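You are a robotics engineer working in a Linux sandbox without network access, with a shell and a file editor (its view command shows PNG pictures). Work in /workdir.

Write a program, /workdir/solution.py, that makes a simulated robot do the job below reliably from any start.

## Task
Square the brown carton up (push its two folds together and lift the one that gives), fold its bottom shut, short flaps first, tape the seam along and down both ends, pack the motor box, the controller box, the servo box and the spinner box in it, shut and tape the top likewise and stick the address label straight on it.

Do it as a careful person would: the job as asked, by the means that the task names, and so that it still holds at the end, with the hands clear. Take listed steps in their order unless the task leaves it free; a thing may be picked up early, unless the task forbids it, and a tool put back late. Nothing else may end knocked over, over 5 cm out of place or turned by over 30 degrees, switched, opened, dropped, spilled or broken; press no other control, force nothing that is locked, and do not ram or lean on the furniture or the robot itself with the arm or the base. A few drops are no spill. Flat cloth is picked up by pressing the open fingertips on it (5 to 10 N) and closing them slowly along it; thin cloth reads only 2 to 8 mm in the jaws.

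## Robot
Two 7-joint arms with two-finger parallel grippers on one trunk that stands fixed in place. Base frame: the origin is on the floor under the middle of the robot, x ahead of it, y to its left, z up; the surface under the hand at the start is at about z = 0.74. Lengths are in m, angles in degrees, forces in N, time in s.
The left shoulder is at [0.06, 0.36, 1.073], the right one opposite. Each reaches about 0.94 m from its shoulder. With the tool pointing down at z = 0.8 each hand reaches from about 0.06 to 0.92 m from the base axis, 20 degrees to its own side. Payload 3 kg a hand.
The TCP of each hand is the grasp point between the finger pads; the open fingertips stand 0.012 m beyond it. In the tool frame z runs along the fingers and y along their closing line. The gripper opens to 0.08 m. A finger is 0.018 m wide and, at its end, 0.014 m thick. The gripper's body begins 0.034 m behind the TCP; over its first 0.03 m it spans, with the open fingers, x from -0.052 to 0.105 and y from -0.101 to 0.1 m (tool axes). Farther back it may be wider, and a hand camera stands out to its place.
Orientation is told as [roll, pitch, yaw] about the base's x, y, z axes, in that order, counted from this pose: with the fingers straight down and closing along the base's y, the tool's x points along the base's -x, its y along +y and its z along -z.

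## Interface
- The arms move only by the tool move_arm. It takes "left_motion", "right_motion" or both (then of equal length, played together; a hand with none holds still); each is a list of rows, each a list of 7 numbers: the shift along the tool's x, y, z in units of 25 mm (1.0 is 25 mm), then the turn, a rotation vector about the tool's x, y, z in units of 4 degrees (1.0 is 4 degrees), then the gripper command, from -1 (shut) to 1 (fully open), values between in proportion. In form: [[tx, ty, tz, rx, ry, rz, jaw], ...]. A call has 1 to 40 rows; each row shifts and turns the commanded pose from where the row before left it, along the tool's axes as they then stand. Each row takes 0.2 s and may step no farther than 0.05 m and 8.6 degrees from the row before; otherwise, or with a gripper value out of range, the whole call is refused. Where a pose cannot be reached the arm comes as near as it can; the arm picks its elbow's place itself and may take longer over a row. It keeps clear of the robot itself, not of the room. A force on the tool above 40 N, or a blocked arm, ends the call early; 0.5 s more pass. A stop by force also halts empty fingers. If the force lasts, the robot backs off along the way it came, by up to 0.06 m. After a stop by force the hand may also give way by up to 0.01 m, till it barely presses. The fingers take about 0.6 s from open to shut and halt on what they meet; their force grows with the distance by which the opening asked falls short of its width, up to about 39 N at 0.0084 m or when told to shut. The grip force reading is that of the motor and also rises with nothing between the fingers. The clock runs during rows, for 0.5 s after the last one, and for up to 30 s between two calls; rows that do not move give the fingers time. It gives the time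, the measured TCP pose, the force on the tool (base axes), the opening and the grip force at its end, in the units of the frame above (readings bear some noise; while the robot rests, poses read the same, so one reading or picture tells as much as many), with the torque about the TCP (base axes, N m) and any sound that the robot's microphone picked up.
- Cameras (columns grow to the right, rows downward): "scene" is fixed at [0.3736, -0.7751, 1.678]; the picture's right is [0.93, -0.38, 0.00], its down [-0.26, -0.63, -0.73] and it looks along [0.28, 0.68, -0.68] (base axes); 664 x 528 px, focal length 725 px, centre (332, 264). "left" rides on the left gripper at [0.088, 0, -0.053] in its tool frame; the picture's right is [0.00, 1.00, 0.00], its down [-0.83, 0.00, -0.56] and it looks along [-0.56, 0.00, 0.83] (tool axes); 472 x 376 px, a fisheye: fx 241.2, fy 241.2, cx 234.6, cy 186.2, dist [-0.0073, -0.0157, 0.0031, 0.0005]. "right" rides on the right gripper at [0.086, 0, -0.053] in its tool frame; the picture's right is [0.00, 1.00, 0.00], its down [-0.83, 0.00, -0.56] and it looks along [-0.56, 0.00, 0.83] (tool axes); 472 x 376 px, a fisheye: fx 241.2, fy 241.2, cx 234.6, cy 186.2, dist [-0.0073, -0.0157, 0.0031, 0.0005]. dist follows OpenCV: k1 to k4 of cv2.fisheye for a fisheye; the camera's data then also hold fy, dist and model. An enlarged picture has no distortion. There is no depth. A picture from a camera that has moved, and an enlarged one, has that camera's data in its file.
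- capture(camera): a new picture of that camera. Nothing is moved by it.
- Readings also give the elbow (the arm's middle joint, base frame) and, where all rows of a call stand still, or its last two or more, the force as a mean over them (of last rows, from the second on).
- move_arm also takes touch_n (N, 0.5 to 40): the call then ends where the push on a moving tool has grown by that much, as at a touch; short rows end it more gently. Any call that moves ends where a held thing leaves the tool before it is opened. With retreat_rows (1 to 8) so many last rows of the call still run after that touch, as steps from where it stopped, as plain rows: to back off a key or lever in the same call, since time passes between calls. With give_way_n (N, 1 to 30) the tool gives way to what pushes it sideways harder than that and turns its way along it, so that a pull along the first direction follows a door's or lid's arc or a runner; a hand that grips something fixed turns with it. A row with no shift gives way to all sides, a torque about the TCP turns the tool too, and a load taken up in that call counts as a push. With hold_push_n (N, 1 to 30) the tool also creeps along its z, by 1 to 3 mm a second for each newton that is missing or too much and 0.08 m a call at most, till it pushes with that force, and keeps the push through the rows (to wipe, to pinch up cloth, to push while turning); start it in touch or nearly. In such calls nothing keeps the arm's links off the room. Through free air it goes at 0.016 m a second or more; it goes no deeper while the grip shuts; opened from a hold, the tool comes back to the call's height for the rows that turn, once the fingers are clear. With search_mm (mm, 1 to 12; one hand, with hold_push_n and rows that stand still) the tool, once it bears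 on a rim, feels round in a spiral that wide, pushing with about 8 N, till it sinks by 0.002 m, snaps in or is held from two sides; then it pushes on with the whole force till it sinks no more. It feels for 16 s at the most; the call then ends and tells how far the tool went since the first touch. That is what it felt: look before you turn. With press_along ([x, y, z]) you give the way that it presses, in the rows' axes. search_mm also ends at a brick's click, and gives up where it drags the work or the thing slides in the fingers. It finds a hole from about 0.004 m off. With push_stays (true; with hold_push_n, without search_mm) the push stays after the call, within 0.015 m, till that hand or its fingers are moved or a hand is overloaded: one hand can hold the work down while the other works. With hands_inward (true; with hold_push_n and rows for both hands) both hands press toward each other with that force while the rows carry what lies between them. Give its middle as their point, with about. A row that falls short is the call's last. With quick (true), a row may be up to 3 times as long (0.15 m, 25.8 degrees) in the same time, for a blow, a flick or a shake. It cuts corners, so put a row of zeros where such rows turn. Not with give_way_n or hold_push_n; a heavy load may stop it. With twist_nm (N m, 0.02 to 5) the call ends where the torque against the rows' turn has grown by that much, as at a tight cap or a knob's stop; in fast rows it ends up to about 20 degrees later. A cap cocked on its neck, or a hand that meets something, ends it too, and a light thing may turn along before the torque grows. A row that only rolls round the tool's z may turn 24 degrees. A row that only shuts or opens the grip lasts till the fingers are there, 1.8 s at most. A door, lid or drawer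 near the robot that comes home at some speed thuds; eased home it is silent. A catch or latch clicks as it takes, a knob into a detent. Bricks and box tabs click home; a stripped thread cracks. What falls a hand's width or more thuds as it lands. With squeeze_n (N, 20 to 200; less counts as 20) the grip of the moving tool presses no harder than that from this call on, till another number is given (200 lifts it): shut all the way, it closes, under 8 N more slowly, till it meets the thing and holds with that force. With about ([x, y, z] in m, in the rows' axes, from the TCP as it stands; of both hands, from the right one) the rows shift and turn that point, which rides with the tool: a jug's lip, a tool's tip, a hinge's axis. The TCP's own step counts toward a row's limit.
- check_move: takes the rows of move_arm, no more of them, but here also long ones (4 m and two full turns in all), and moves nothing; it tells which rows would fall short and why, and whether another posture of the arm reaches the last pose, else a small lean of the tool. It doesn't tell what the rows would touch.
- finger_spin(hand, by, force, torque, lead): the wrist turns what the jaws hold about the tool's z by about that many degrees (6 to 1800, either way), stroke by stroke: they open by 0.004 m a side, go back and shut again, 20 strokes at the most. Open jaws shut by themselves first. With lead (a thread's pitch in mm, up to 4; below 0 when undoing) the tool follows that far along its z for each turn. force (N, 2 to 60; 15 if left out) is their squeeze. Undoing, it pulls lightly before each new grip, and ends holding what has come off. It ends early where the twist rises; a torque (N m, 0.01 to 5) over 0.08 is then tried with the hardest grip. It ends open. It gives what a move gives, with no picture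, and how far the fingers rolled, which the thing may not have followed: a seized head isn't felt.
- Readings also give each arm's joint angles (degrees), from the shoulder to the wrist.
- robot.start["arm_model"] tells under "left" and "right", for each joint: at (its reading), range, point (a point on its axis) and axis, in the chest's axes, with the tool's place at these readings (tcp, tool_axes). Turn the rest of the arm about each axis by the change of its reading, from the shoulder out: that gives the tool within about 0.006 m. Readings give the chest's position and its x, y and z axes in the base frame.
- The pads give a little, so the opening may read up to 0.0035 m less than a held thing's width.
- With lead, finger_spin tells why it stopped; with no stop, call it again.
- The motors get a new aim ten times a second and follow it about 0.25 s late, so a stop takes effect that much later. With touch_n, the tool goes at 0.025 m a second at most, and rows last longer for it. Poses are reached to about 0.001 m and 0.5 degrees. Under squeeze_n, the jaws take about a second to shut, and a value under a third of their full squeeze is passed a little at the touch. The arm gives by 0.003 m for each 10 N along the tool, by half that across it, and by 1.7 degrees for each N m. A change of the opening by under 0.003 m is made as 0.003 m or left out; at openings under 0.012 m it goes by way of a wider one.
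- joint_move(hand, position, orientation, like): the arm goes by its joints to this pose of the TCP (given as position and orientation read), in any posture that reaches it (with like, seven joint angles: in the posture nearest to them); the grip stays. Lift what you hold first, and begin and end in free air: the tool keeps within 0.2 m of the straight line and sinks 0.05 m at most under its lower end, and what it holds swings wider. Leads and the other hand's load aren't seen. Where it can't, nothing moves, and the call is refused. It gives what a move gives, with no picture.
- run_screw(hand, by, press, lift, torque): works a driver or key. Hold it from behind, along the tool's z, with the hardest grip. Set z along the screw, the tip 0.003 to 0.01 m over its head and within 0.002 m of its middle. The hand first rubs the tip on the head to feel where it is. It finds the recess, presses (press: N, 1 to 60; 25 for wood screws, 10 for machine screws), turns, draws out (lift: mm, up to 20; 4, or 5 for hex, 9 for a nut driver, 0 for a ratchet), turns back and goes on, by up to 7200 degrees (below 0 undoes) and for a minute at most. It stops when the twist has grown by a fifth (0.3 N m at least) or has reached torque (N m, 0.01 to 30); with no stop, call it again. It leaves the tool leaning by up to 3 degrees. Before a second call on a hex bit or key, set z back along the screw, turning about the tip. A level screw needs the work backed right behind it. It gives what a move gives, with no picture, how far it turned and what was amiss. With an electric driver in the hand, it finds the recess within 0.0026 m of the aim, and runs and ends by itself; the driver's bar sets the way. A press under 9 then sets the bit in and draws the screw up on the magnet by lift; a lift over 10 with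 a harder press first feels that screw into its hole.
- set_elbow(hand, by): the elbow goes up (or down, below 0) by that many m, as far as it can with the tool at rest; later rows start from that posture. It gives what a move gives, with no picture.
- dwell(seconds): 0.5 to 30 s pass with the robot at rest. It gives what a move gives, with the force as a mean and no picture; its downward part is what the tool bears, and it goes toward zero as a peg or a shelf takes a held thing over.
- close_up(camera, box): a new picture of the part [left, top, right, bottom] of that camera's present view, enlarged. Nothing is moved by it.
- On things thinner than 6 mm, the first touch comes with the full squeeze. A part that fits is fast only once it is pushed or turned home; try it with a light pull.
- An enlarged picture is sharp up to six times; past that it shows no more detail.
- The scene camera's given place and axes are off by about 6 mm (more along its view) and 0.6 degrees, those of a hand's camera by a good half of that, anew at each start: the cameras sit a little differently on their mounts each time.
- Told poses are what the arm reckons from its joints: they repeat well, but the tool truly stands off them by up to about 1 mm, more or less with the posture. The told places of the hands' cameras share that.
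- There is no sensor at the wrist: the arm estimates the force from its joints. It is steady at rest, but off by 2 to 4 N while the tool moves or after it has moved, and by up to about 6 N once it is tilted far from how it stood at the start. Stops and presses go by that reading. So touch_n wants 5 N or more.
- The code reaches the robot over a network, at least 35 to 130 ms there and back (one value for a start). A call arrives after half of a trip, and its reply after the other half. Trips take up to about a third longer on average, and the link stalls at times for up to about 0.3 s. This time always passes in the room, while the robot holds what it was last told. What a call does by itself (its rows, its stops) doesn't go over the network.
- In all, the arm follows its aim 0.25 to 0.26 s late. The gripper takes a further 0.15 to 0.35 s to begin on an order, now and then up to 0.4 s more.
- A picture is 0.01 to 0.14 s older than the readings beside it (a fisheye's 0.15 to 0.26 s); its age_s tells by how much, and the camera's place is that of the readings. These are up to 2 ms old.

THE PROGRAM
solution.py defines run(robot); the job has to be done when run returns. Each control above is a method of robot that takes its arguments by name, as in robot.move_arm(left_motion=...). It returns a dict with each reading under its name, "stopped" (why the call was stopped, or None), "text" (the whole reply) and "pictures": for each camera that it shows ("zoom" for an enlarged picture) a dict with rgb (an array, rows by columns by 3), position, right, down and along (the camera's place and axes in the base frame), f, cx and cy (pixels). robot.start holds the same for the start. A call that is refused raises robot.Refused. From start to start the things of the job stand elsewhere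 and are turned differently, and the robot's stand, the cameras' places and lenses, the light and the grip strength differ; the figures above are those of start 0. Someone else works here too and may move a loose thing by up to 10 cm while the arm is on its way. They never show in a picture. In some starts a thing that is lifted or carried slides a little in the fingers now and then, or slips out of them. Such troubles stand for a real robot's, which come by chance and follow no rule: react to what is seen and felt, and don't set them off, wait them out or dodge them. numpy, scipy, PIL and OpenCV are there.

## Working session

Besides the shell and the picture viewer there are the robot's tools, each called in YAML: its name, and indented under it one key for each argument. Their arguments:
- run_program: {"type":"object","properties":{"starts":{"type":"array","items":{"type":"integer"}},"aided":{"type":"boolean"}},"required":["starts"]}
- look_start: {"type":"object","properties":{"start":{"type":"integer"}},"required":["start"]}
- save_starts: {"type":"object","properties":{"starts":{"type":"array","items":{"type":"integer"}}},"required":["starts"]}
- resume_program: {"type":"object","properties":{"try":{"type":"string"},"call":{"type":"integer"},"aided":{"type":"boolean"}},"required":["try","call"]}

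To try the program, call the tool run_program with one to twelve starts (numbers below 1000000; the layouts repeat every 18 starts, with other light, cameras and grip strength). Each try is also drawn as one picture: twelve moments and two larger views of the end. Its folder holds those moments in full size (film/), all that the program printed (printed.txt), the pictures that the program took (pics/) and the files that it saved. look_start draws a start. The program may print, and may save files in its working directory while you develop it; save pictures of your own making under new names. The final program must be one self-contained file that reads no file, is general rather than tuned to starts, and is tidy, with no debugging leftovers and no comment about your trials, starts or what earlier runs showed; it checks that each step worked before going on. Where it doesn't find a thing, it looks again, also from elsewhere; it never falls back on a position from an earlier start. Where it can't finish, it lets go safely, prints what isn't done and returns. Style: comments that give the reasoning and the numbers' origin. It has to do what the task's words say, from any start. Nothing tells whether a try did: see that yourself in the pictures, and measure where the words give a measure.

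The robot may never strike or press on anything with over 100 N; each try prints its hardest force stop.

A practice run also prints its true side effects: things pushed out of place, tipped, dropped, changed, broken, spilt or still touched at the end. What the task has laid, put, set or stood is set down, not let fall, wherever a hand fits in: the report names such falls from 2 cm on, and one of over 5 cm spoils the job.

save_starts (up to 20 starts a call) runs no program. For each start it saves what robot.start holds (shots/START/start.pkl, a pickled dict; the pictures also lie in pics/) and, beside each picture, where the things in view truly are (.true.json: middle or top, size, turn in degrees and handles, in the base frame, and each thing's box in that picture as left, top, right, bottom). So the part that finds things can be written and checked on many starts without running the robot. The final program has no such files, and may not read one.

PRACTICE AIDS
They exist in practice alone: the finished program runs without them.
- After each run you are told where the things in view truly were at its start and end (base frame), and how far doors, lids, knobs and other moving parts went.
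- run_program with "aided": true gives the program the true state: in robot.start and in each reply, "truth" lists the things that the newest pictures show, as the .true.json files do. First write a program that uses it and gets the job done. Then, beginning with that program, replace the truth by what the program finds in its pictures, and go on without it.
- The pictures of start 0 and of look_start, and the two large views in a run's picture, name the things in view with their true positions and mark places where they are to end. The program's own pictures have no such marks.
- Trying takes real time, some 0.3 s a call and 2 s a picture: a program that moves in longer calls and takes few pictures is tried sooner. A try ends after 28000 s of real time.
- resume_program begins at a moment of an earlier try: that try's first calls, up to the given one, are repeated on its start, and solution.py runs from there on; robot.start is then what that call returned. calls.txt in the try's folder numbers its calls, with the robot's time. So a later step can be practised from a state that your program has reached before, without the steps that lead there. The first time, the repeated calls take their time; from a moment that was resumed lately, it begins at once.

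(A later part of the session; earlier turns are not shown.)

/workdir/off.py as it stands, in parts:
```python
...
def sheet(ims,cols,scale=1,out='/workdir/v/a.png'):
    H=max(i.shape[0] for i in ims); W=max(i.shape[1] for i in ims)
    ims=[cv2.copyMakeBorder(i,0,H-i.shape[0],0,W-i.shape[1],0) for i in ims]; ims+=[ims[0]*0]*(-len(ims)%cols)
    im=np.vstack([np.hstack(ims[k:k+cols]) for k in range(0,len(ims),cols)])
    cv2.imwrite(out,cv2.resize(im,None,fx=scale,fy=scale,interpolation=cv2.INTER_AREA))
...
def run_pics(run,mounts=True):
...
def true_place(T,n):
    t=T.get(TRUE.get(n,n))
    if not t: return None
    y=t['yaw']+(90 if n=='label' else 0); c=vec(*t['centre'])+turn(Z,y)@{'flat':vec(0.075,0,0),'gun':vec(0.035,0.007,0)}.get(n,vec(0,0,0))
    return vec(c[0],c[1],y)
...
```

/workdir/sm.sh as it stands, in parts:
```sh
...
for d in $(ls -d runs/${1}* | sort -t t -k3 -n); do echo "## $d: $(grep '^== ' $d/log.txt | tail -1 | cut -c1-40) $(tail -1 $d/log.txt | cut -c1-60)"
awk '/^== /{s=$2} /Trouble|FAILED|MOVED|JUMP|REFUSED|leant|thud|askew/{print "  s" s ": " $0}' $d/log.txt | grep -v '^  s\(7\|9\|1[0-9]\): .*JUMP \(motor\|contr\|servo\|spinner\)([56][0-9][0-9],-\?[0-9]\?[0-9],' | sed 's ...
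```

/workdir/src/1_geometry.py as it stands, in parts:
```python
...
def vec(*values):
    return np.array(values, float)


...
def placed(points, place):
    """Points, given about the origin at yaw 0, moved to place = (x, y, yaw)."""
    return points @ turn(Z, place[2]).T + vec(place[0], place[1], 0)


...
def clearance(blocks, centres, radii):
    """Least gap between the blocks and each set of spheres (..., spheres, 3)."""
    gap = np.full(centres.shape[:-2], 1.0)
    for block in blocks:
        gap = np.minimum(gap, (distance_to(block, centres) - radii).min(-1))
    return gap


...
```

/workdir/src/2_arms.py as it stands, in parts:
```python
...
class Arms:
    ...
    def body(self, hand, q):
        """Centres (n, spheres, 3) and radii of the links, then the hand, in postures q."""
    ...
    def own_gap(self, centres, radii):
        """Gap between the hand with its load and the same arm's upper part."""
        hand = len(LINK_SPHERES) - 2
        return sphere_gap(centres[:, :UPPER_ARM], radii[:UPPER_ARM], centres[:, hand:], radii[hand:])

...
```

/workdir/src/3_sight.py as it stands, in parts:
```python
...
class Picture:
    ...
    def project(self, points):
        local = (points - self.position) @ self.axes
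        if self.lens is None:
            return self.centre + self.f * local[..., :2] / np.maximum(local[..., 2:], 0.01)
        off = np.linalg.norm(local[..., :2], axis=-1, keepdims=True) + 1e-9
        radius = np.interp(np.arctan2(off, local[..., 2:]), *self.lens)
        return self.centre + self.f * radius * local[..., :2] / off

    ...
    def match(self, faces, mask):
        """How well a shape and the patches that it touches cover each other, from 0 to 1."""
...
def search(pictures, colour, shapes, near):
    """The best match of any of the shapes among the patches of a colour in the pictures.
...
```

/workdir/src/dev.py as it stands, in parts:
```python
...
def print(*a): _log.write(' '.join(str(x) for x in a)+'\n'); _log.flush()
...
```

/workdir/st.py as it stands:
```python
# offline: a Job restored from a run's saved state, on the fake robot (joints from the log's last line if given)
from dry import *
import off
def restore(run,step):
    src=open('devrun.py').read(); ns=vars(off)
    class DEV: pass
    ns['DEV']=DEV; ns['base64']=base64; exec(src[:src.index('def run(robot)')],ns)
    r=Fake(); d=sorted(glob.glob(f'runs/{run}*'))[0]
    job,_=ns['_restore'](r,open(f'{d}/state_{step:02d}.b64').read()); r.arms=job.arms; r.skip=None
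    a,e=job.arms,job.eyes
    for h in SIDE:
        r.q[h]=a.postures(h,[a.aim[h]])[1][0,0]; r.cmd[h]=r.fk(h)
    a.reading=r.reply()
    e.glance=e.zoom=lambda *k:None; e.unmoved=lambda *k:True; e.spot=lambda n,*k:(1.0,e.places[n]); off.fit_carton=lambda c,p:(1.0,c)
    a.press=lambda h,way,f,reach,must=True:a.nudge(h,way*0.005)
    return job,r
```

```bash
cd /workdir && grep -rhi 'grasp_force' runs/0[2-4]*/printed.txt 2>/dev/null | grep -o 'right_grasp_force: [0-9.]*' | sort | uniq -c | sort -k1 -n -r | head -5; cat dry.py | head -70; head -c 600 runs/067_start5/calls.txt | tail -c 300; tail -3 runs/067_start5/calls.txt | cut -c1-200
```

```text
# kinematic dry run: fake robot + eyes that are told the truth
from off import *
import off,zlib,base64,sys,traceback
class Fake:
    class Refused(Exception): pass
    def __init__(s):
        s.start=pickle.load(open('shots/15/start.pkl','rb')); s.q={h:vec(*s.start[h+'_joint angles']) for h in SIDE}; s.w={h:0.08 for h in SIDE}; s.n=0; s.held=0.022; s.worst=(1,''); s.tag=''
        s.cmd={h:s.fk(h) for h in SIDE}
    def fk(s,h): o,a=chain(h,s.q[h][None]); return Pose(o[0,7],a[0,7])
    def reply(s,text=''):
        s.n+=1; r=dict(stopped=None,text=text,time_s=0)
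        for h in SIDE:
            p=s.fk(h); r.update({h+'_position':p.p,h+'_orientation':Rotation.from_matrix(p.R@DOWN).as_euler('xyz',degrees=True),h+'_gripper_width':s.w[h] or s.held,h+'_wrist_force':[0,0,0],h+'_joint angles':s.q[h]})
        return r
    def dwell(s,seconds): return s.reply()
    def joint_move(s,hand,position,orientation,like): s.q[hand]=vec(*like); s.cmd[hand]=s.fk(hand); return s.reply()
    def move_arm(s,**a):
        text=''; hs=[h for h in SIDE if h+'_motion' in a]
        for k in range(len(a[hs[0]+'_motion'])):
            for h in hs:
                row=vec(*a[h+'_motion'][k]); c=s.cmd[h]
                assert np.linalg.norm(row[:3])<=2 and np.linalg.norm(row[3:6])<=2.15
                s.cmd[h]=Pose(c.p+c.R@row[:3]*0.025,c.R@Rotation.from_rotvec(row[3:6]*4,degrees=True).as_matrix()); s.w[h]=(row[6]+1)*0.04
                q,m=pursue(h,s.q[h][None],s.cmd[h],4); s.q[h]=q[0]
                if m[0]>0.003: text='out of reach'
            A=s.arms; A.reading=s.reply(); s.n-=1
            b={h:A.body(h,s.q[h][None]) for h in SIDE}; g=sphere_gap(*b['left'],*b['right'])[0]
            if g<s.worst[0]: s.worst=(round(g,3),'arms '+s.tag)
            for h in hs:
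                for n,blk in A.room.items():
                    if n not in('table','mast') and not n.startswith(('carton','unseen')) and 'column' not in n and not any(w in s.tag for w in n.split()[:1]) and not(n.startswith('gun') and 'tape' in s.tag) and not (n=='feeder' and 'label' in s.tag) and n!=s.skip:
                        g=clearance([blk],b[h][0][:,2:],b[h][1][2:])[0]
                        if g<s.worst[0]: s.worst=(round(g,3),f'{h}-{n} in {s.tag}')
        return s.reply(text)
def dry(L,first=0,verbose=True):
    r=Fake(); job=Job(r); a,e=job.arms,job.eyes; r.arms=a; r.skip=None; notes=[]
    for n,x in L['places'].items(): e.enter(n,x)
    e.forget('unseen'); a.room['left wall']=upright_block(0.65,L['wall']+0.1,0,(2,0.2,1.5))
    R=frame(LEAFLET_UP,X); foot=vec(L['leaf'][0]-0.0965-0.008,L['leaf'][1],TABLE)
    a.room['leaflet']=Block(foot+R@vec(0.095,0,LEAFLET_HEIGHT/2-0.05),R,vec(0.1,0.215,LEAFLET_HEIGHT/2+0.06)); a.room['far wall']=upright_block(foot[0]+0.293,0,0,(0.2,2,1.5))
    e.glance=e.zoom=lambda *k:None; e.unmoved=lambda *k:True
    e.spot=lambda n,*k:(1.0,e.places[n])
    off.fit_carton=lambda c,p:(1.0,c); e.untaped=lambda c:[]; e.seam_shows=lambda c:False; e.label_on=lambda c,x:x; _f=iter(range(10**6)); a.force=lambda h:(vec(0,SIDE[h]*40,0)*next(_f) if 'stand' in r.tag or 'over' in r.tag else vec(0,0,0))
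    def press(h,way,f,reach):
        a.nudge(h,way*0.005)
        if 'pack' in r.tag: pass
    a.press=press
    _ma=job.move_aside
    def ma(n): notes.append('aside '+n); r.skip=n; _ma(n); r.skip=None
    job.move_aside=ma
    _cs=job.choose_site
    def cs(*k): x=_cs(*k); notes.append(str(x.round(2))); return x
    job.choose_site=cs
    if hasattr(off,'dry_patch'): off.dry_patch(job,r)
    for i,(what,step) in enumerate(job.steps()):
        if i==0: continue
        r.tag=what; t=time.time()
        if what.startswith('pack'):
            n=what[9:]; r.held=BOXES[n].size[int(SLOTS[n].lengthwise)]
        else: r.held=0.022 if 'tape' in what else 0.002
        for k in range(3):
            try: step(); break
            except Trouble as tr: notes.append(f'[{i}] {tr}')
        else: return False,notes,r.worst
        if verbose: print(i,what,r.n,f'{time.time()-t:.1f}s',r.worst)
    return True,notes,r.worst
def known_layout(i):
    T=layout(i)
    for f in glob.glob('runs/*/known0.pkl'):
        if int(f.split('start')[1].split('/')[0])%18==i: T.update(pickle.load(open(f,'rb')))
8 24.6 s joint_move
19 26.3 s joint_move
20 27.4 s dwell
21 27.4 s close_up
22 29.3 s joint_move
23 31.0 s joint_move
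24 32.7 s joint_move
25 34.3 s joint_move
26 35.4 s dwell
27 35.5 s close_up
28 37.7 s joint_move
29 39.4 s joint_move
30 41.2 s joint_move
31 42.2 s dwell
32 42.3 s close_up
33 44.8274 412.5 s move_arm
275 413.7 s move_arm
276 414.9 s move_arm
```

```bash
cd /workdir && cat > t2.py <<'E'
import re,glob,sys
for d in sorted(glob.glob(f'runs/{sys.argv[1]}*')):
    L=open(d+'/log.txt').read().split('\n')
    for i,l in enumerate(L):
        if re.search(r'\]m L .* w80 R .* w2\d',l):   # arrive with gun
            out=[];
            for m in L[i:i+60]:
                if 'untaped' in m or m.startswith(('carton','Trouble')) or re.search(r'\]j',m): break
                k=re.match(r'\s*\[\d+\]m R (\d+),(-?\d+),(\d+) F(-?\d+),(-?\d+),(-?\d+)',m)
                if k: out.append(k.group(4)+('S' if 'snap' in m else '')+('r' if 'rip' in m else ''))
            print(d[5:],' '.join(out[7:]))
E
python3 t2.py 066 | grep -v start5; tail -22 dry.py
```

```text
066_start0 -4 -3 -7Sr -2 -2 -3 -2 -4 -6 -13 0 -2S
066_start0 -4 -3 -7r -1 -3 -3 -3 -2 -6 -15 -1 -2S
066_start1 -1 -8r -6r -2 -1 -2 -2 -2 -7 -13 -2 -1S
066_start1 -1 -7r -6r -1 -2 -2 -1 -2 -4 -10 -2 -2S
066_start10 -2 -3 -4 -2 -1 -2 -3 -3 -7 -8 -2S -3
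066_start10 -4 -2 -5r -3 -3 -1 -2 -4 -7 -10 -3 -3S
066_start10 -3 -2 -7r -2 -2 -2 -2 -4 -4 -13 -1 -1S
066_start2 -3 -3 -7Sr -1 -2 -2 -2 -1 -5 -10 -1 -1S
066_start2 -2 -2 -7r -2 -2 -2 -2 -2 -6 -10 -2 -2S
066_start2 -2 -4 -6r -1 -2 -2 -2 -1 -5 -11 -2 -2S
066_start6 -2 -6r -7r 2 -0 -2 -0 -1 -5 -12 0 -1S
066_start7 -4 -4 -7r -1 -3 -4 -4 -5 -8 -12 -3 -3S
066_start7 -4 -4 -7 -2 -3 -5 -4 -4 -8 -13 -2 -3S
066_start7 -3 -3 -8r -2 -4 -4 -5 -4 -8 -13 -2 -3S
066_start7 -3 -4 -6r -2 -5 -5 -4 -5 -7 -14 -2 -3S
066_start8 -0 -4 -4 1 0 -0 -1 -0 -4 -9 1 0
066_start8 -0S -6r -8r 1 0 -0 0 1 -4 -10 1 -0S
066_start8 0S -7r -6r 2 -0 -0 -1 0 -4 -10 1 0S
066_start8 0 -7Sr -6r 1 -1 -2 0 -0 -4 -10 1 -1S
        else: r.held=0.022 if 'tape' in what else 0.002
        for k in range(3):
            try: step(); break
            except Trouble as tr: notes.append(f'[{i}] {tr}')
        else: return False,notes,r.worst
        if verbose: print(i,what,r.n,f'{time.time()-t:.1f}s',r.worst)
    return True,notes,r.worst
def known_layout(i):
    T=layout(i)
    for f in glob.glob('runs/*/known0.pkl'):
        if int(f.split('start')[1].split('/')[0])%18==i: T.update(pickle.load(open(f,'rb')))
    P={n:true_place(T,n) for n in('flat','gun','label',*BOXES)}
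    if any(v is None for v in P.values()): return None
    wall=0.55
    for f in glob.glob('runs/*/log.txt'):
        if int(f.split('start')[1].split('/')[0])%18==i:
            for l in open(f):
                if l.startswith('wall'): wall=float(l.split()[1])
    return dict(places=P,wall=wall,leaf=T['leaflet']['centre'] if 'leaflet' in T else (0.93,-0.03))
if __name__=='__main__':
    for i in map(int,sys.argv[1:]):
        L=known_layout(i); print(i,L and dry(L,verbose=len(sys.argv)==2))
```

```bash
cd /workdir && f(){ grep -B$3 -A$4 "$2" runs/066_start$1/log.txt | grep -v '^spot\|^Trouble' | sed 's/; the commanded pose[^|]*//; s/(the readings.*stop)//; s/ q[-0-9,]* / /g' | cut -c1-190; echo; }; f 0 'STOP.*44 N' 2 0; f 6 'STOP.*42 N' 1 0; f 7 'STOP.*40 N' 3 0; f 10 'STOP.*limit at 4[03] N' 3 0; grep -h -A1 '^== 14' runs/066*/log.txt | grep -v '^==\|^--' | cut -c1-10 | head -0; for s in 1 2 6 7 10; do grep -B1 '^== 14' runs/066_start$s/log.txt | head -1 | cut -c1-170; awk '/^== 14/{p=1} /^== 15/{p=0} p' runs/066_start$s/log.txt | grep '\]m' | sed -n 3,4p | sed 's/ q[-0-9,]* / /g'| cut -c1-120; done
```

```text
  [135]m L 468,39,755 F1,18,2 w30 R 420,-300,766 F-5,-18,2 w80  | C=451,-79,742,y-98,t0
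  [136]m L 468,38,755 F2,30,4 w30 R 421,-299,765 F-6,-31,3 w80  | C=452,-79,742,y-98,t0
[137]m L 469,47,755 F-1,2,1 w30 R 424,-282,841 F-1,0,0 w80 STOP stopped in row 13 (right hand): the force on the tool passed its limit at 44 N | C=452,-73,742,y-98,t0

  [121]m L 448,173,955 F2,-0,1 w30  | 
[122]m R 444,-40,869 F-0,-2,1 w80 STOP stopped in row 17 (right hand): the force on the tool passed its limit at 42 N | lw=135

  [548]m L 413,23,976 F2,-1,-2 w80 R 767,-60,976 F-1,-2,2 w80  | 
  [549]d  | 
  [551]m L 412,23,895 F1,-0,-1 w80 R 768,-60,897 F-0,-1,0 w80  | 
[552]m L 471,10,847 F1,-1,2 w80 R 714,-46,835 F-0,-1,4 w80 STOP stopped in row 18 (left hand): the force on the tool passed its limit at 40 N | ft=-74 lt=114 rb=97 rt=89 C=582,-96,790,y169,t

  [498]m L 514,237,791 F0,-2,2 w57  | 
  [499]m L 513,236,790 F-1,-2,6 w57  | 
  [500]m L 514,236,790 F-1,-2,8 w57  | 
[501]m L 505,252,790 F1,-2,2 w57 STOP stopped in row 3 (left hand): the force on the tool passed its limit at 40 N |  motor(508,246,759,y-106,t0)
--
  [695]m L 414,28,976 F-0,-2,2 w80 R 768,-57,977 F-2,-0,-0 w80  | 
  [696]d  | 
  [698]m L 414,29,895 F0,-3,3 w80 R 769,-56,897 F-1,0,-0 w80  | 
[699]m L 473,15,849 F-0,-3,4 w80 R 715,-43,838 F-0,0,3 w80 STOP stopped in row 18 (left hand): the force on the tool passed its limit at 43 N | lb=97 lt=109 rb=96 rt=86 C=582,-91,790,y169,t9

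carton 0.92 [ 0.59  -0.017 -8.747] sh-3 [0. 0.] [-75. -77.] err 1.2,0.0,0.3 true lw87 [97, 97, 90, 90, 0, 0, -75, -76]
  [536]m L 448,12,815 F4,0,-2 w80 R 731,-42,815 F-7,1,-0 w80  | lt=167 rt=171 C=581,-94,790,y171,t90 controller(596,9,79
  [538]m L 451,11,976 F0,0,-3 w80 R 729,-42,977 F-1,0,-1 w80  | lt=98 rt=100 C=582,-95,790,y171,t90 motor(595,12,763,y17
carton 0.87 [ 0.592 -0.011 -9.343] sh-3 [0. 0.] [-74. -76.] err 1.6,0.5,-0.3 true lw87 [97, 97, 90, 90, 0, 0, -76, -76]
  [613]m L 450,19,816 F6,-1,1 w80 R 733,-39,813 F-6,1,-1 w80  | lt=172 rb=96 rt=167 C=580,-88,790,y171,t90
  [615]m L 452,19,976 F-2,-1,2 w80 R 731,-38,976 F0,0,0 w80  | lt=100 rt=98 C=581,-89,790,y171,t90
carton 0.93 [  0.591  -0.014 -10.397] sh-3 [0. 0.] [-75. -76.] err 0.7,-0.0,-0.4 true lw87 [97, 97, 90, 90, 0, 0, -76, -76]
  [540]m L 450,18,815 F6,-2,0 w80 R 732,-44,814 F-5,1,-0 w80  | lt=172 rb=96 rt=167 C=578,-91,790,y169,t90 motor(596,15,
  [542]m L 453,18,975 F3,-1,3 w80 R 730,-43,977 F0,-3,-1 w80  | lt=100 rt=98 C=579,-92,790,y169,t90
carton 0.94 [  0.589  -0.02  -11.42 ] sh-3 [0. 0.] [-73. -71.] err 0.5,-1.1,-0.4 true lw87 [98, 97, 90, 90, 0, 0, -75, -75]
[552]m L 471,10,847 F1,-1,2 w80 R 714,-46,835 F-0,-1,4 w80 STOP stopped in row 18 (left hand): the force on the tool pas
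[553]m L 470,11,886 F1,1,0 w80  left hand out of reach, approached as far as the arm can: row 5 (row 5: the arm would me
carton 0.90 [  0.591  -0.015 -11.693] sh-3 [-0.  0.] [-73. -73.] err 0.5,-1.2,-0.7 true lw87 [99, 98, 90, 90, 0, 0, -75, -76]
[699]m L 473,15,849 F-0,-3,4 w80 R 715,-43,838 F-0,0,3 w80 STOP stopped in row 18 (left hand): the force on the tool pas
[700]m L 472,16,888 F1,-0,1 w80  left hand out of reach, approached as far as the arm can: row 4 (row 4: the arm would m
```

```bash
cd /workdir && grep -h '^\[553\]' runs/066_start7/log.txt | cut -c1-330; for s in 1 2 6 7 10; do echo "# $s"; awk '/^== 14/{p=1} /^== 15/{p=0} p' runs/066_start$s/log.txt | awk '/\]j L/{l=$0} /\]j R/{r=$0} /\]m L.* R /{if(l!=""){print l; print r; l=""}} /STOP/{print}' | grep -o '\[[0-9]*\][jm]\| [LR] [-0-9,]* \| q[-0-9,]*' | tr -d '\n'; echo; done; awk '/^== 9/{p=1} /^== 10/{p=0} p' runs/066_start10/log.txt | grep -v '^  \[[0-9]*\][jd].*| $' | cut -c1-130 | head -16
```

```text
[553]m L 470,11,886 F1,1,0 w80  left hand out of reach, approached as far as the arm can: row 5 (row 5: the arm would meet the other arm; short by 0.011 m and 0.0 degrees) | rt=88
# 1
[529]j L 411,17,976  q20,-5,23,141,19,38,109[531]j R 770,-48,975  q26,50,-3,56,2,74,-58
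# 2
[606]j L 413,26,975  q19,-5,23,142,20,39,108[608]j R 770,-45,976  q25,51,-2,55,2,74,-58
# 6
[533]j L 413,26,975  q21,-5,21,142,19,39,107[535]j R 769,-51,975  q26,50,-4,57,4,73,-57
# 7
[545]j L 412,22,976  q19,-5,23,141,20,39,106[547]j R 767,-60,976  q26,48,-5,60,4,72,-57[552]m L 471,10,847  q24,19,16,135,12,18,106 R 714,-46,835  q30,48,-5,82,6,50,-56[570]j L 417,19,976  q24,-4,18,140,18,39,107[566]j R 772,-59,976  q24,50,-3,57,2,73,-57
# 10
[692]j L 414,28,975  q18,-6,24,142,20,39,105[694]j R 768,-57,976  q27,49,-7,59,5,72,-57[699]m L 473,15,849  q20,19,18,136,11,18,106 R 715,-43,838  q30,48,-6,81,6,51,-56[717]j L 418,27,975  q20,-5,21,141,19,39,105[713]j R 772,-55,977  q26,50,-5,56,4,74,-57
== 9 pack the motor box (after call 456, t=752.5, real 365)
  [459]m R 451,-329,1100 F-2,0,2 w80  | 
spot motor box 0.99 [ 0.611  0.221 72.823] err 0.1,0.4,-0.2
spot motor box 0.99 [ 0.611  0.221 72.793] err 0.1,0.4,-0.2
  [470]m L 611,221,880 F1,-1,2 w57  | 
  [473]m L 611,221,811 F1,-1,2 w57  | 
  [474]m L 611,221,793 F0,-1,2 w57  | 
  [475]m L 611,221,791 F0,-1,2 w57  | 
  [476]m L 611,221,790 F-0,-1,5 w57  | 
  [477]m L 611,221,790 F-2,-1,6 w57  | 
  [478]m L 612,221,790 F-2,0,8 w57  | 
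  [479]m L 496,244,790 F3,-2,8 w57  |  motor(513,237,759,y-106,t0)
  [480]m L 495,244,880 F-1,-2,-1 w57  | 
spot motor box 0.98 [  0.514   0.237 254.216] err 1.1,-0.4,0.2
spot motor box 0.99 [  0.513   0.237 254.25 ] err 0.3,0.3,0.2
spot motor box 0.99 [ 0.513  0.237 74.177] err 0.3,0.2,0.2
```

```bash
cd /workdir && cat > t3.py <<'E'
from st import *
job,r=restore('066_start7',14); a=job.arms
for ql,qr in (((24,19,16,135,12,18,106),(30,48,-5,82,6,50,-56)),((20,19,18,136,11,18,106),(30,48,-6,81,6,51,-56))):
    (L,rl),(R,rr)=a.body('left',vec(*ql)[None]),a.body('right',vec(*qr)[None])
    D=np.linalg.norm(L[0][:,None]-R[0][None],axis=-1)-rl[:,None]-rr
    for k in np.argsort(D.ravel())[:4]:
        i,j=np.unravel_index(k,D.shape); print(i,j,D[i,j].round(3),L[0][i].round(3),R[0][j].round(3))
    print('own',a.own_gap(L,rl), 'carton',[(n,round(float(clearance([b],L,rl)[0]),3)) for n,b in a.room.items() if n.startswith('carton')])
E
python3 t3.py; awk '/^== 14/{p=1} /^== 15/{p=0} p' runs/066_start7/log.txt | grep '\]m\|^carton' | cut -c1-150 | tail -8
```

```text
15 10 0.017 [ 0.501 -0.018  0.987] [ 0.601 -0.007  1.042]
12 9 0.02 [0.465 0.048 1.042] [ 0.55  -0.024  1.087]
15 9 0.028 [ 0.501 -0.018  0.987] [ 0.55  -0.024  1.087]
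12 10 0.032 [0.465 0.048 1.042] [ 0.601 -0.007  1.042]
own [0.3847] carton [('carton 0 0', 0.002), ('carton 0 1', 0.134), ('carton 0 2', -0.023), ('carton 0 3', 0.05), ('carton 0 4', 0.069)]
15 10 0.022 [ 0.508 -0.001  0.983] [ 0.608 -0.012  1.048]
12 9 0.037 [0.471 0.065 1.038] [ 0.556 -0.028  1.092]
15 9 0.039 [ 0.508 -0.001  0.983] [ 0.556 -0.028  1.092]
12 10 0.043 [0.471 0.065 1.038] [ 0.608 -0.012  1.048]
own [0.3848] carton [('carton 0 0', -0.003), ('carton 0 1', 0.132), ('carton 0 2', -0.022), ('carton 0 3', 0.04), ('carton 0 4', 0.074)]
[553]m L 470,11,886 F1,1,0 w80  left hand out of reach, approached as far as the arm can: row 5 (row 5: the arm would meet the other arm; short by 0.0
  [554]m R 713,-47,978 F-1,-1,-0 w80  | lt=64 rt=57 C=583,-96,790,y169,t90
carton 0.96 [  0.594  -0.021 -10.899] sh-2 [98. 98.] [-73. -71.] err 0.5,-1.0,0.1 true lw87 [97, 97, 90, 90, 57, 64, -75, -74]
  [571]m L 417,19,976 F2,0,-0 w80 R 772,-59,976 F-1,-1,1 w80  | 
  [574]m L 417,19,895 F1,-0,0 w80 R 773,-59,896 F-1,-1,1 w80  | 
  [575]m L 453,12,815 F6,-0,-1 w80 R 736,-52,814 F-6,-0,-0 w80  | lt=172 rt=170 C=582,-97,790,y169,t90
  [577]m L 456,12,975 F1,-1,-0 w80 R 733,-51,976 F-0,-2,-1 w80  | lb=96 lt=100 rt=99
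carton 0.97 [  0.594  -0.022 -10.983] sh-3 [98. 98.] [-73. -71.] err 0.6,-0.9,0.0 true lw87 [97, 96, 90, 90, 99, 100, -75, -74]
```

```bash
cd /workdir; for s in 0 1 2 5 6 7 8 10; do echo "$s: $(awk '/^== 1 /{p=1} /^== 6/{p=0} p' runs/066_start$s/log.txt | grep -o ' lw=[0-9]*\|^== [0-9]' | tr -d '\n' | sed 's/ lw=/ /g; s/== / #/g' | cut -c1-150)"; done
```

```text
0:  #1 #2 88 86 134 80 89 90 89 #3 88 #4 87 #5
1:  #1 87 85 135 82 #2 89 #3 90 #4 88 87 #5
2:  #1 88 86 135 82 #2 90 #3 89 #4 88 87 #5 88
5:  #1 88 86 135 134 80 #2 90 89 #3 90 89 #4 87 #5
6:  #1 88 85 135 134 82 #2 90 89 #3 #4 88 87 #5 88
7:  #1 87 85 135 81 #2 80 90 89 #3 88 #4 87 #5
8:  #1 88 86 135 83 #2 82 90 89 #3 #4 87 #5 88
10:  #1 87 85 135 84 #2 83 90 89 #3 88 #4 87 #5 88 87
```

```bash
cd /workdir && awk '/^== 9/{p=1} /^== 10/{p=0} p' runs/066_start10/log.txt | grep -v '^  \[[0-9]*\][d].*| $' | sed 's/; the commanded pose[^|]*//; s/(the readings.*stop)//' | cut -c1-170 | sed -n '24,60p' | grep -v '\]m.*F.*| $'; grep -h '^wall' runs/066_start10/log.txt; grep 'spot.*box\|spot label' runs/066_start10/log.txt | sed -n 6,10p;  awk '/^== 11/{p=1} /^== 12/{p=0} p' runs/066_start6/log.txt | grep -v '^  \[[0-9]*\][dj].*| $' | cut -c1-130 | head -16
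```

```text
spot motor box 0.98 [  0.514   0.237 254.216] err 1.1,-0.4,0.2
  [485]j L 558,242,908 F-1,-2,-0 w57 q15,13,-3,126,6,53,7  | 
spot motor box 0.99 [  0.513   0.237 254.25 ] err 0.3,0.3,0.2
  [488]j L 558,242,908 F-1,-2,-0 w57 q15,13,-3,126,7,53,7  | 
spot motor box 0.99 [ 0.513  0.237 74.177] err 0.3,0.2,0.2
  [491]j L 538,242,891 F1,-1,2 w57 q12,10,2,135,2,42,-41  | 
  [492]j L 514,238,880 F1,-0,2 w57 q13,6,2,143,-1,30,-90  | 
[501]m L 505,252,790 F1,-2,2 w57 q13,20,0,144,-0,16,-92 STOP stopped in row 3 (left hand): the force on the tool passed its limit at 40 N |  motor(508,246,759,y-106,t0)
Trouble: stopped in row 3 (left hand): the force on the tool passed its limit at 40 N 
  [503]j L 489,136,1087 F0,0,0 w57 q25,-21,0,146,22,34,-46  | 
  [506]j R 478,-236,1091 F0,1,-0 w80 q14,-26,0,145,12,51,-22  | 
  [507]j R 489,-157,1088 F0,4,-0 w80 q24,-23,-1,147,23,35,-49  | 
carton 0.91 [  0.591  -0.011 -11.415] sh-3 [-0.  0.] [-75. -73.] err -0.0,-0.6,-0.4 true lw87 [99, 98, 90, 90, 0, 0, -77, -76]
  [510]j R 479,-237,1092 F-2,1,2 w80 q14,-26,-0,145,12,51,-22  | 
  [511]j R 450,-330,1100 F-1,-0,-1 w80 q4,-29,0,143,0,66,4  | 
  [513]j L 534,178,1001 F1,-1,0 w57 q17,-4,2,136,14,44,-19  | 
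  [514]j L 558,243,907 F-0,-2,1 w57 q14,13,-2,126,7,53,7  | 
spot motor box 0.99 [  0.508   0.246 254.26 ] err 0.3,0.6,0.3
  [517]j L 481,254,852 F2,-3,1 w57 q16,11,-1,139,-0,45,-2  | 
  [524]d  |  motor@l(-32,-1,5)
  [527]j L 533,169,938 F-0,-2,0 w51 q19,8,2,128,6,53,33  | 
  [528]j L 570,75,956 F-0,-1,-0 w51 q24,15,3,117,11,50,67  | 
  [529]j L 589,-24,974 F-0,1,-0 w51 q33,21,-0,106,19,49,100  | 
wall 0.536
spot label 0.85 [0.86  0.275 2.315] err 0.1,-1.2,0.3
spot motor box 0.99 [ 0.611  0.222 72.874] err 0.0,0.5,-0.1
spot controller box 0.98 [ 0.6    0.335 39.492] err 1.2,-0.3,-0.5
spot servo box 0.99 [  0.799   0.152 206.098] err -1.1,-1.8,0.1
spot spinner box 0.97 [0.782 0.275 1.236] err -0.5,-2.0,0.2
== 11 pack the servo box (after call 406, t=669.5, real 324)
  [408]m R 450,-330,1100 F-1,-1,0 w80  | 
spot servo box 0.99 [  0.808   0.161 207.289] err 1.3,-0.4,0.3
  [417]m L 796,154,850 F2,-1,2 w80  | 
  [420]m L 796,155,805 F2,-1,2 w80  |  servo(819,103,755,y-152,t0)
  [421]m L 798,154,783 F-4,3,22 w79  |  servo(824,89,755,y-152,t0)
  [422]m L 800,151,784 F2,-3,20 w0  |  servo(808,121,755,y-151,t1)
  [423]m L 800,151,783 F0,-0,1 w80  |  servo(819,101,755,y-151,t0)
Trouble: the servo box is not between the fingers.
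  [424]m L 795,154,980 F1,0,2 w80  |  servo(816,102,755,y-151,t0)
carton 0.92 [  0.591  -0.012 -10.181] sh-3 [0. 0.] [-75. -76.] err 0.3,0.3,-0.2 true lw87 [97, 97, 90, 90, 0, 0, -76, -76]
  [435]m R 451,-329,1100 F0,-2,-0 w80  | 
spot servo box 0.93 [ 0.82   0.098 30.294] err 3.6,-4.0,1.3
  [442]m L 808,91,850 F2,-1,3 w80  | 
MOVED? left blue
Trouble: the servo box has been moved.
```

```bash
cd /workdir && cat > t4.py <<'E'
import re,glob,numpy as np
for d in sorted(glob.glob('runs/06*')+glob.glob('runs/05*')):
    try: L=open(d+'/log.txt').read().split('\n')
    except: continue
    last=None; step=''; since=''
    for l in L:
        if l.startswith('=='): step=l[3:5]
        k=re.match(r'\s*\[(\d+)\](\w)',l)
        if k: since+=k.group(2)
        m=re.search(r'C=(-?\d+),(-?\d+),(\d+)',l)
        if m:
            c=np.array(m.groups(),float)
            if last is not None and np.linalg.norm(c-last)>12 and k.group(2)!='m' and 'm' not in since[-4:]: print(d,step,k.group(1),last,c,since[-8:])
            last=c; since=''
E
python3 t4.py | head; grep -h 'JUMP' runs/0[56]*/log.txt | grep -v 'leaflet' | grep -o 'JUMP [a-z]*' | sort | uniq -c; awk '/^== 12/{p=1} /^== 13/{p=0} p' runs/066_start10/log.txt | grep -v '^  \[[0-9]*\][dj].*| $' | cut -c1-130 | head -8;  awk '/^== 9/{p=1} /^== 10/{p=0} p' runs/066_start2/log.txt | grep -v '^  \[[0-9]*\][dj].*| $' | cut -c1-130 | head -8
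```

```text
runs/064_start2 1  150 [605.  62. 742.] [452. -18. 742.] mmdmjjdj
runs/066_start10 1  138 [639. -11. 742.] [451.  19. 742.] mdmjjjdj
runs/066_start2 1  135 [605.  62. 742.] [454.  -6. 742.] mmdmjjdj
      1 JUMP gun
      5 JUMP motor
      2 JUMP servo
      2 JUMP spinner
== 12 pack the spinner box (after call 623, t=990.7, real 499)
  [625]m R 450,-330,1100 F-1,-0,-0 w80  | 
spot spinner box 0.96 [  0.782   0.275 271.195] err -0.2,-2.3,0.2
  [635]m L 777,275,854 F1,-2,2 w63  | 
MOVED? left red
Trouble: the spinner box has been moved.
  [638]m L 777,275,980 F1,-2,0 w63  | 
carton 0.89 [  0.591  -0.015 -11.745] sh-3 [-0.  0.] [-73. -73.] err 0.7,-1.0,-0.7 true lw87 [99, 98, 90, 90, 0, 0, -75, -76]
== 9 pack the motor box (after call 448, t=731.1, real 358)
  [451]m R 450,-330,1100 F-0,0,0 w80  | 
spot motor box 0.99 [  0.721   0.283 248.407] err 3.2,2.0,-0.6
  [457]m L 694,293,852 F2,-1,1 w72  | 
[460]m L 694,293,807 F0,-1,2 w72  |  JUMP motor(757,249,759,y70,t0)
  [461]m L 694,293,772 F-0,-1,3 w72  | 
  [462]m L 694,293,772 F-0,-1,3 w0  | 
  [463]m L 694,293,772 F-0,-1,3 w72  | 
```

```bash
cd /workdir; cat > t1.py <<'E'
from off import *
S=run_pics('067_start5'); s=[x for x in S if x['hand']=='right']
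p=s[0]['pic']; pl=true_place(s[0]['truth'] or {},'gun') if 0 else vec(0.762,-0.432,8.0)
xs,ys=np.meshgrid(np.arange(-0.09,0.14,0.0003),np.arange(0.07,-0.09,-0.0003))
uv=p.project(placed(np.stack([xs,ys,0*xs+0.795],-1),pl)); im=cv2.remap(np.ascontiguousarray(p.data['rgb'][...,::-1]),uv.astype(np.float32),None,cv2.INTER_CUBIC)
im=cv2.convertScaleAbs(im,alpha=1.4)
cv2.circle(im,(int((0.106+0.09)/0.0003),int((0.07+0.06)/0.0003)),40,(0,255,0),1)
b=s[-2]['data']['rgb'][...,::-1]
sheet([im,b],2)
E
python3 t1.py
```

```text
(no output)
```

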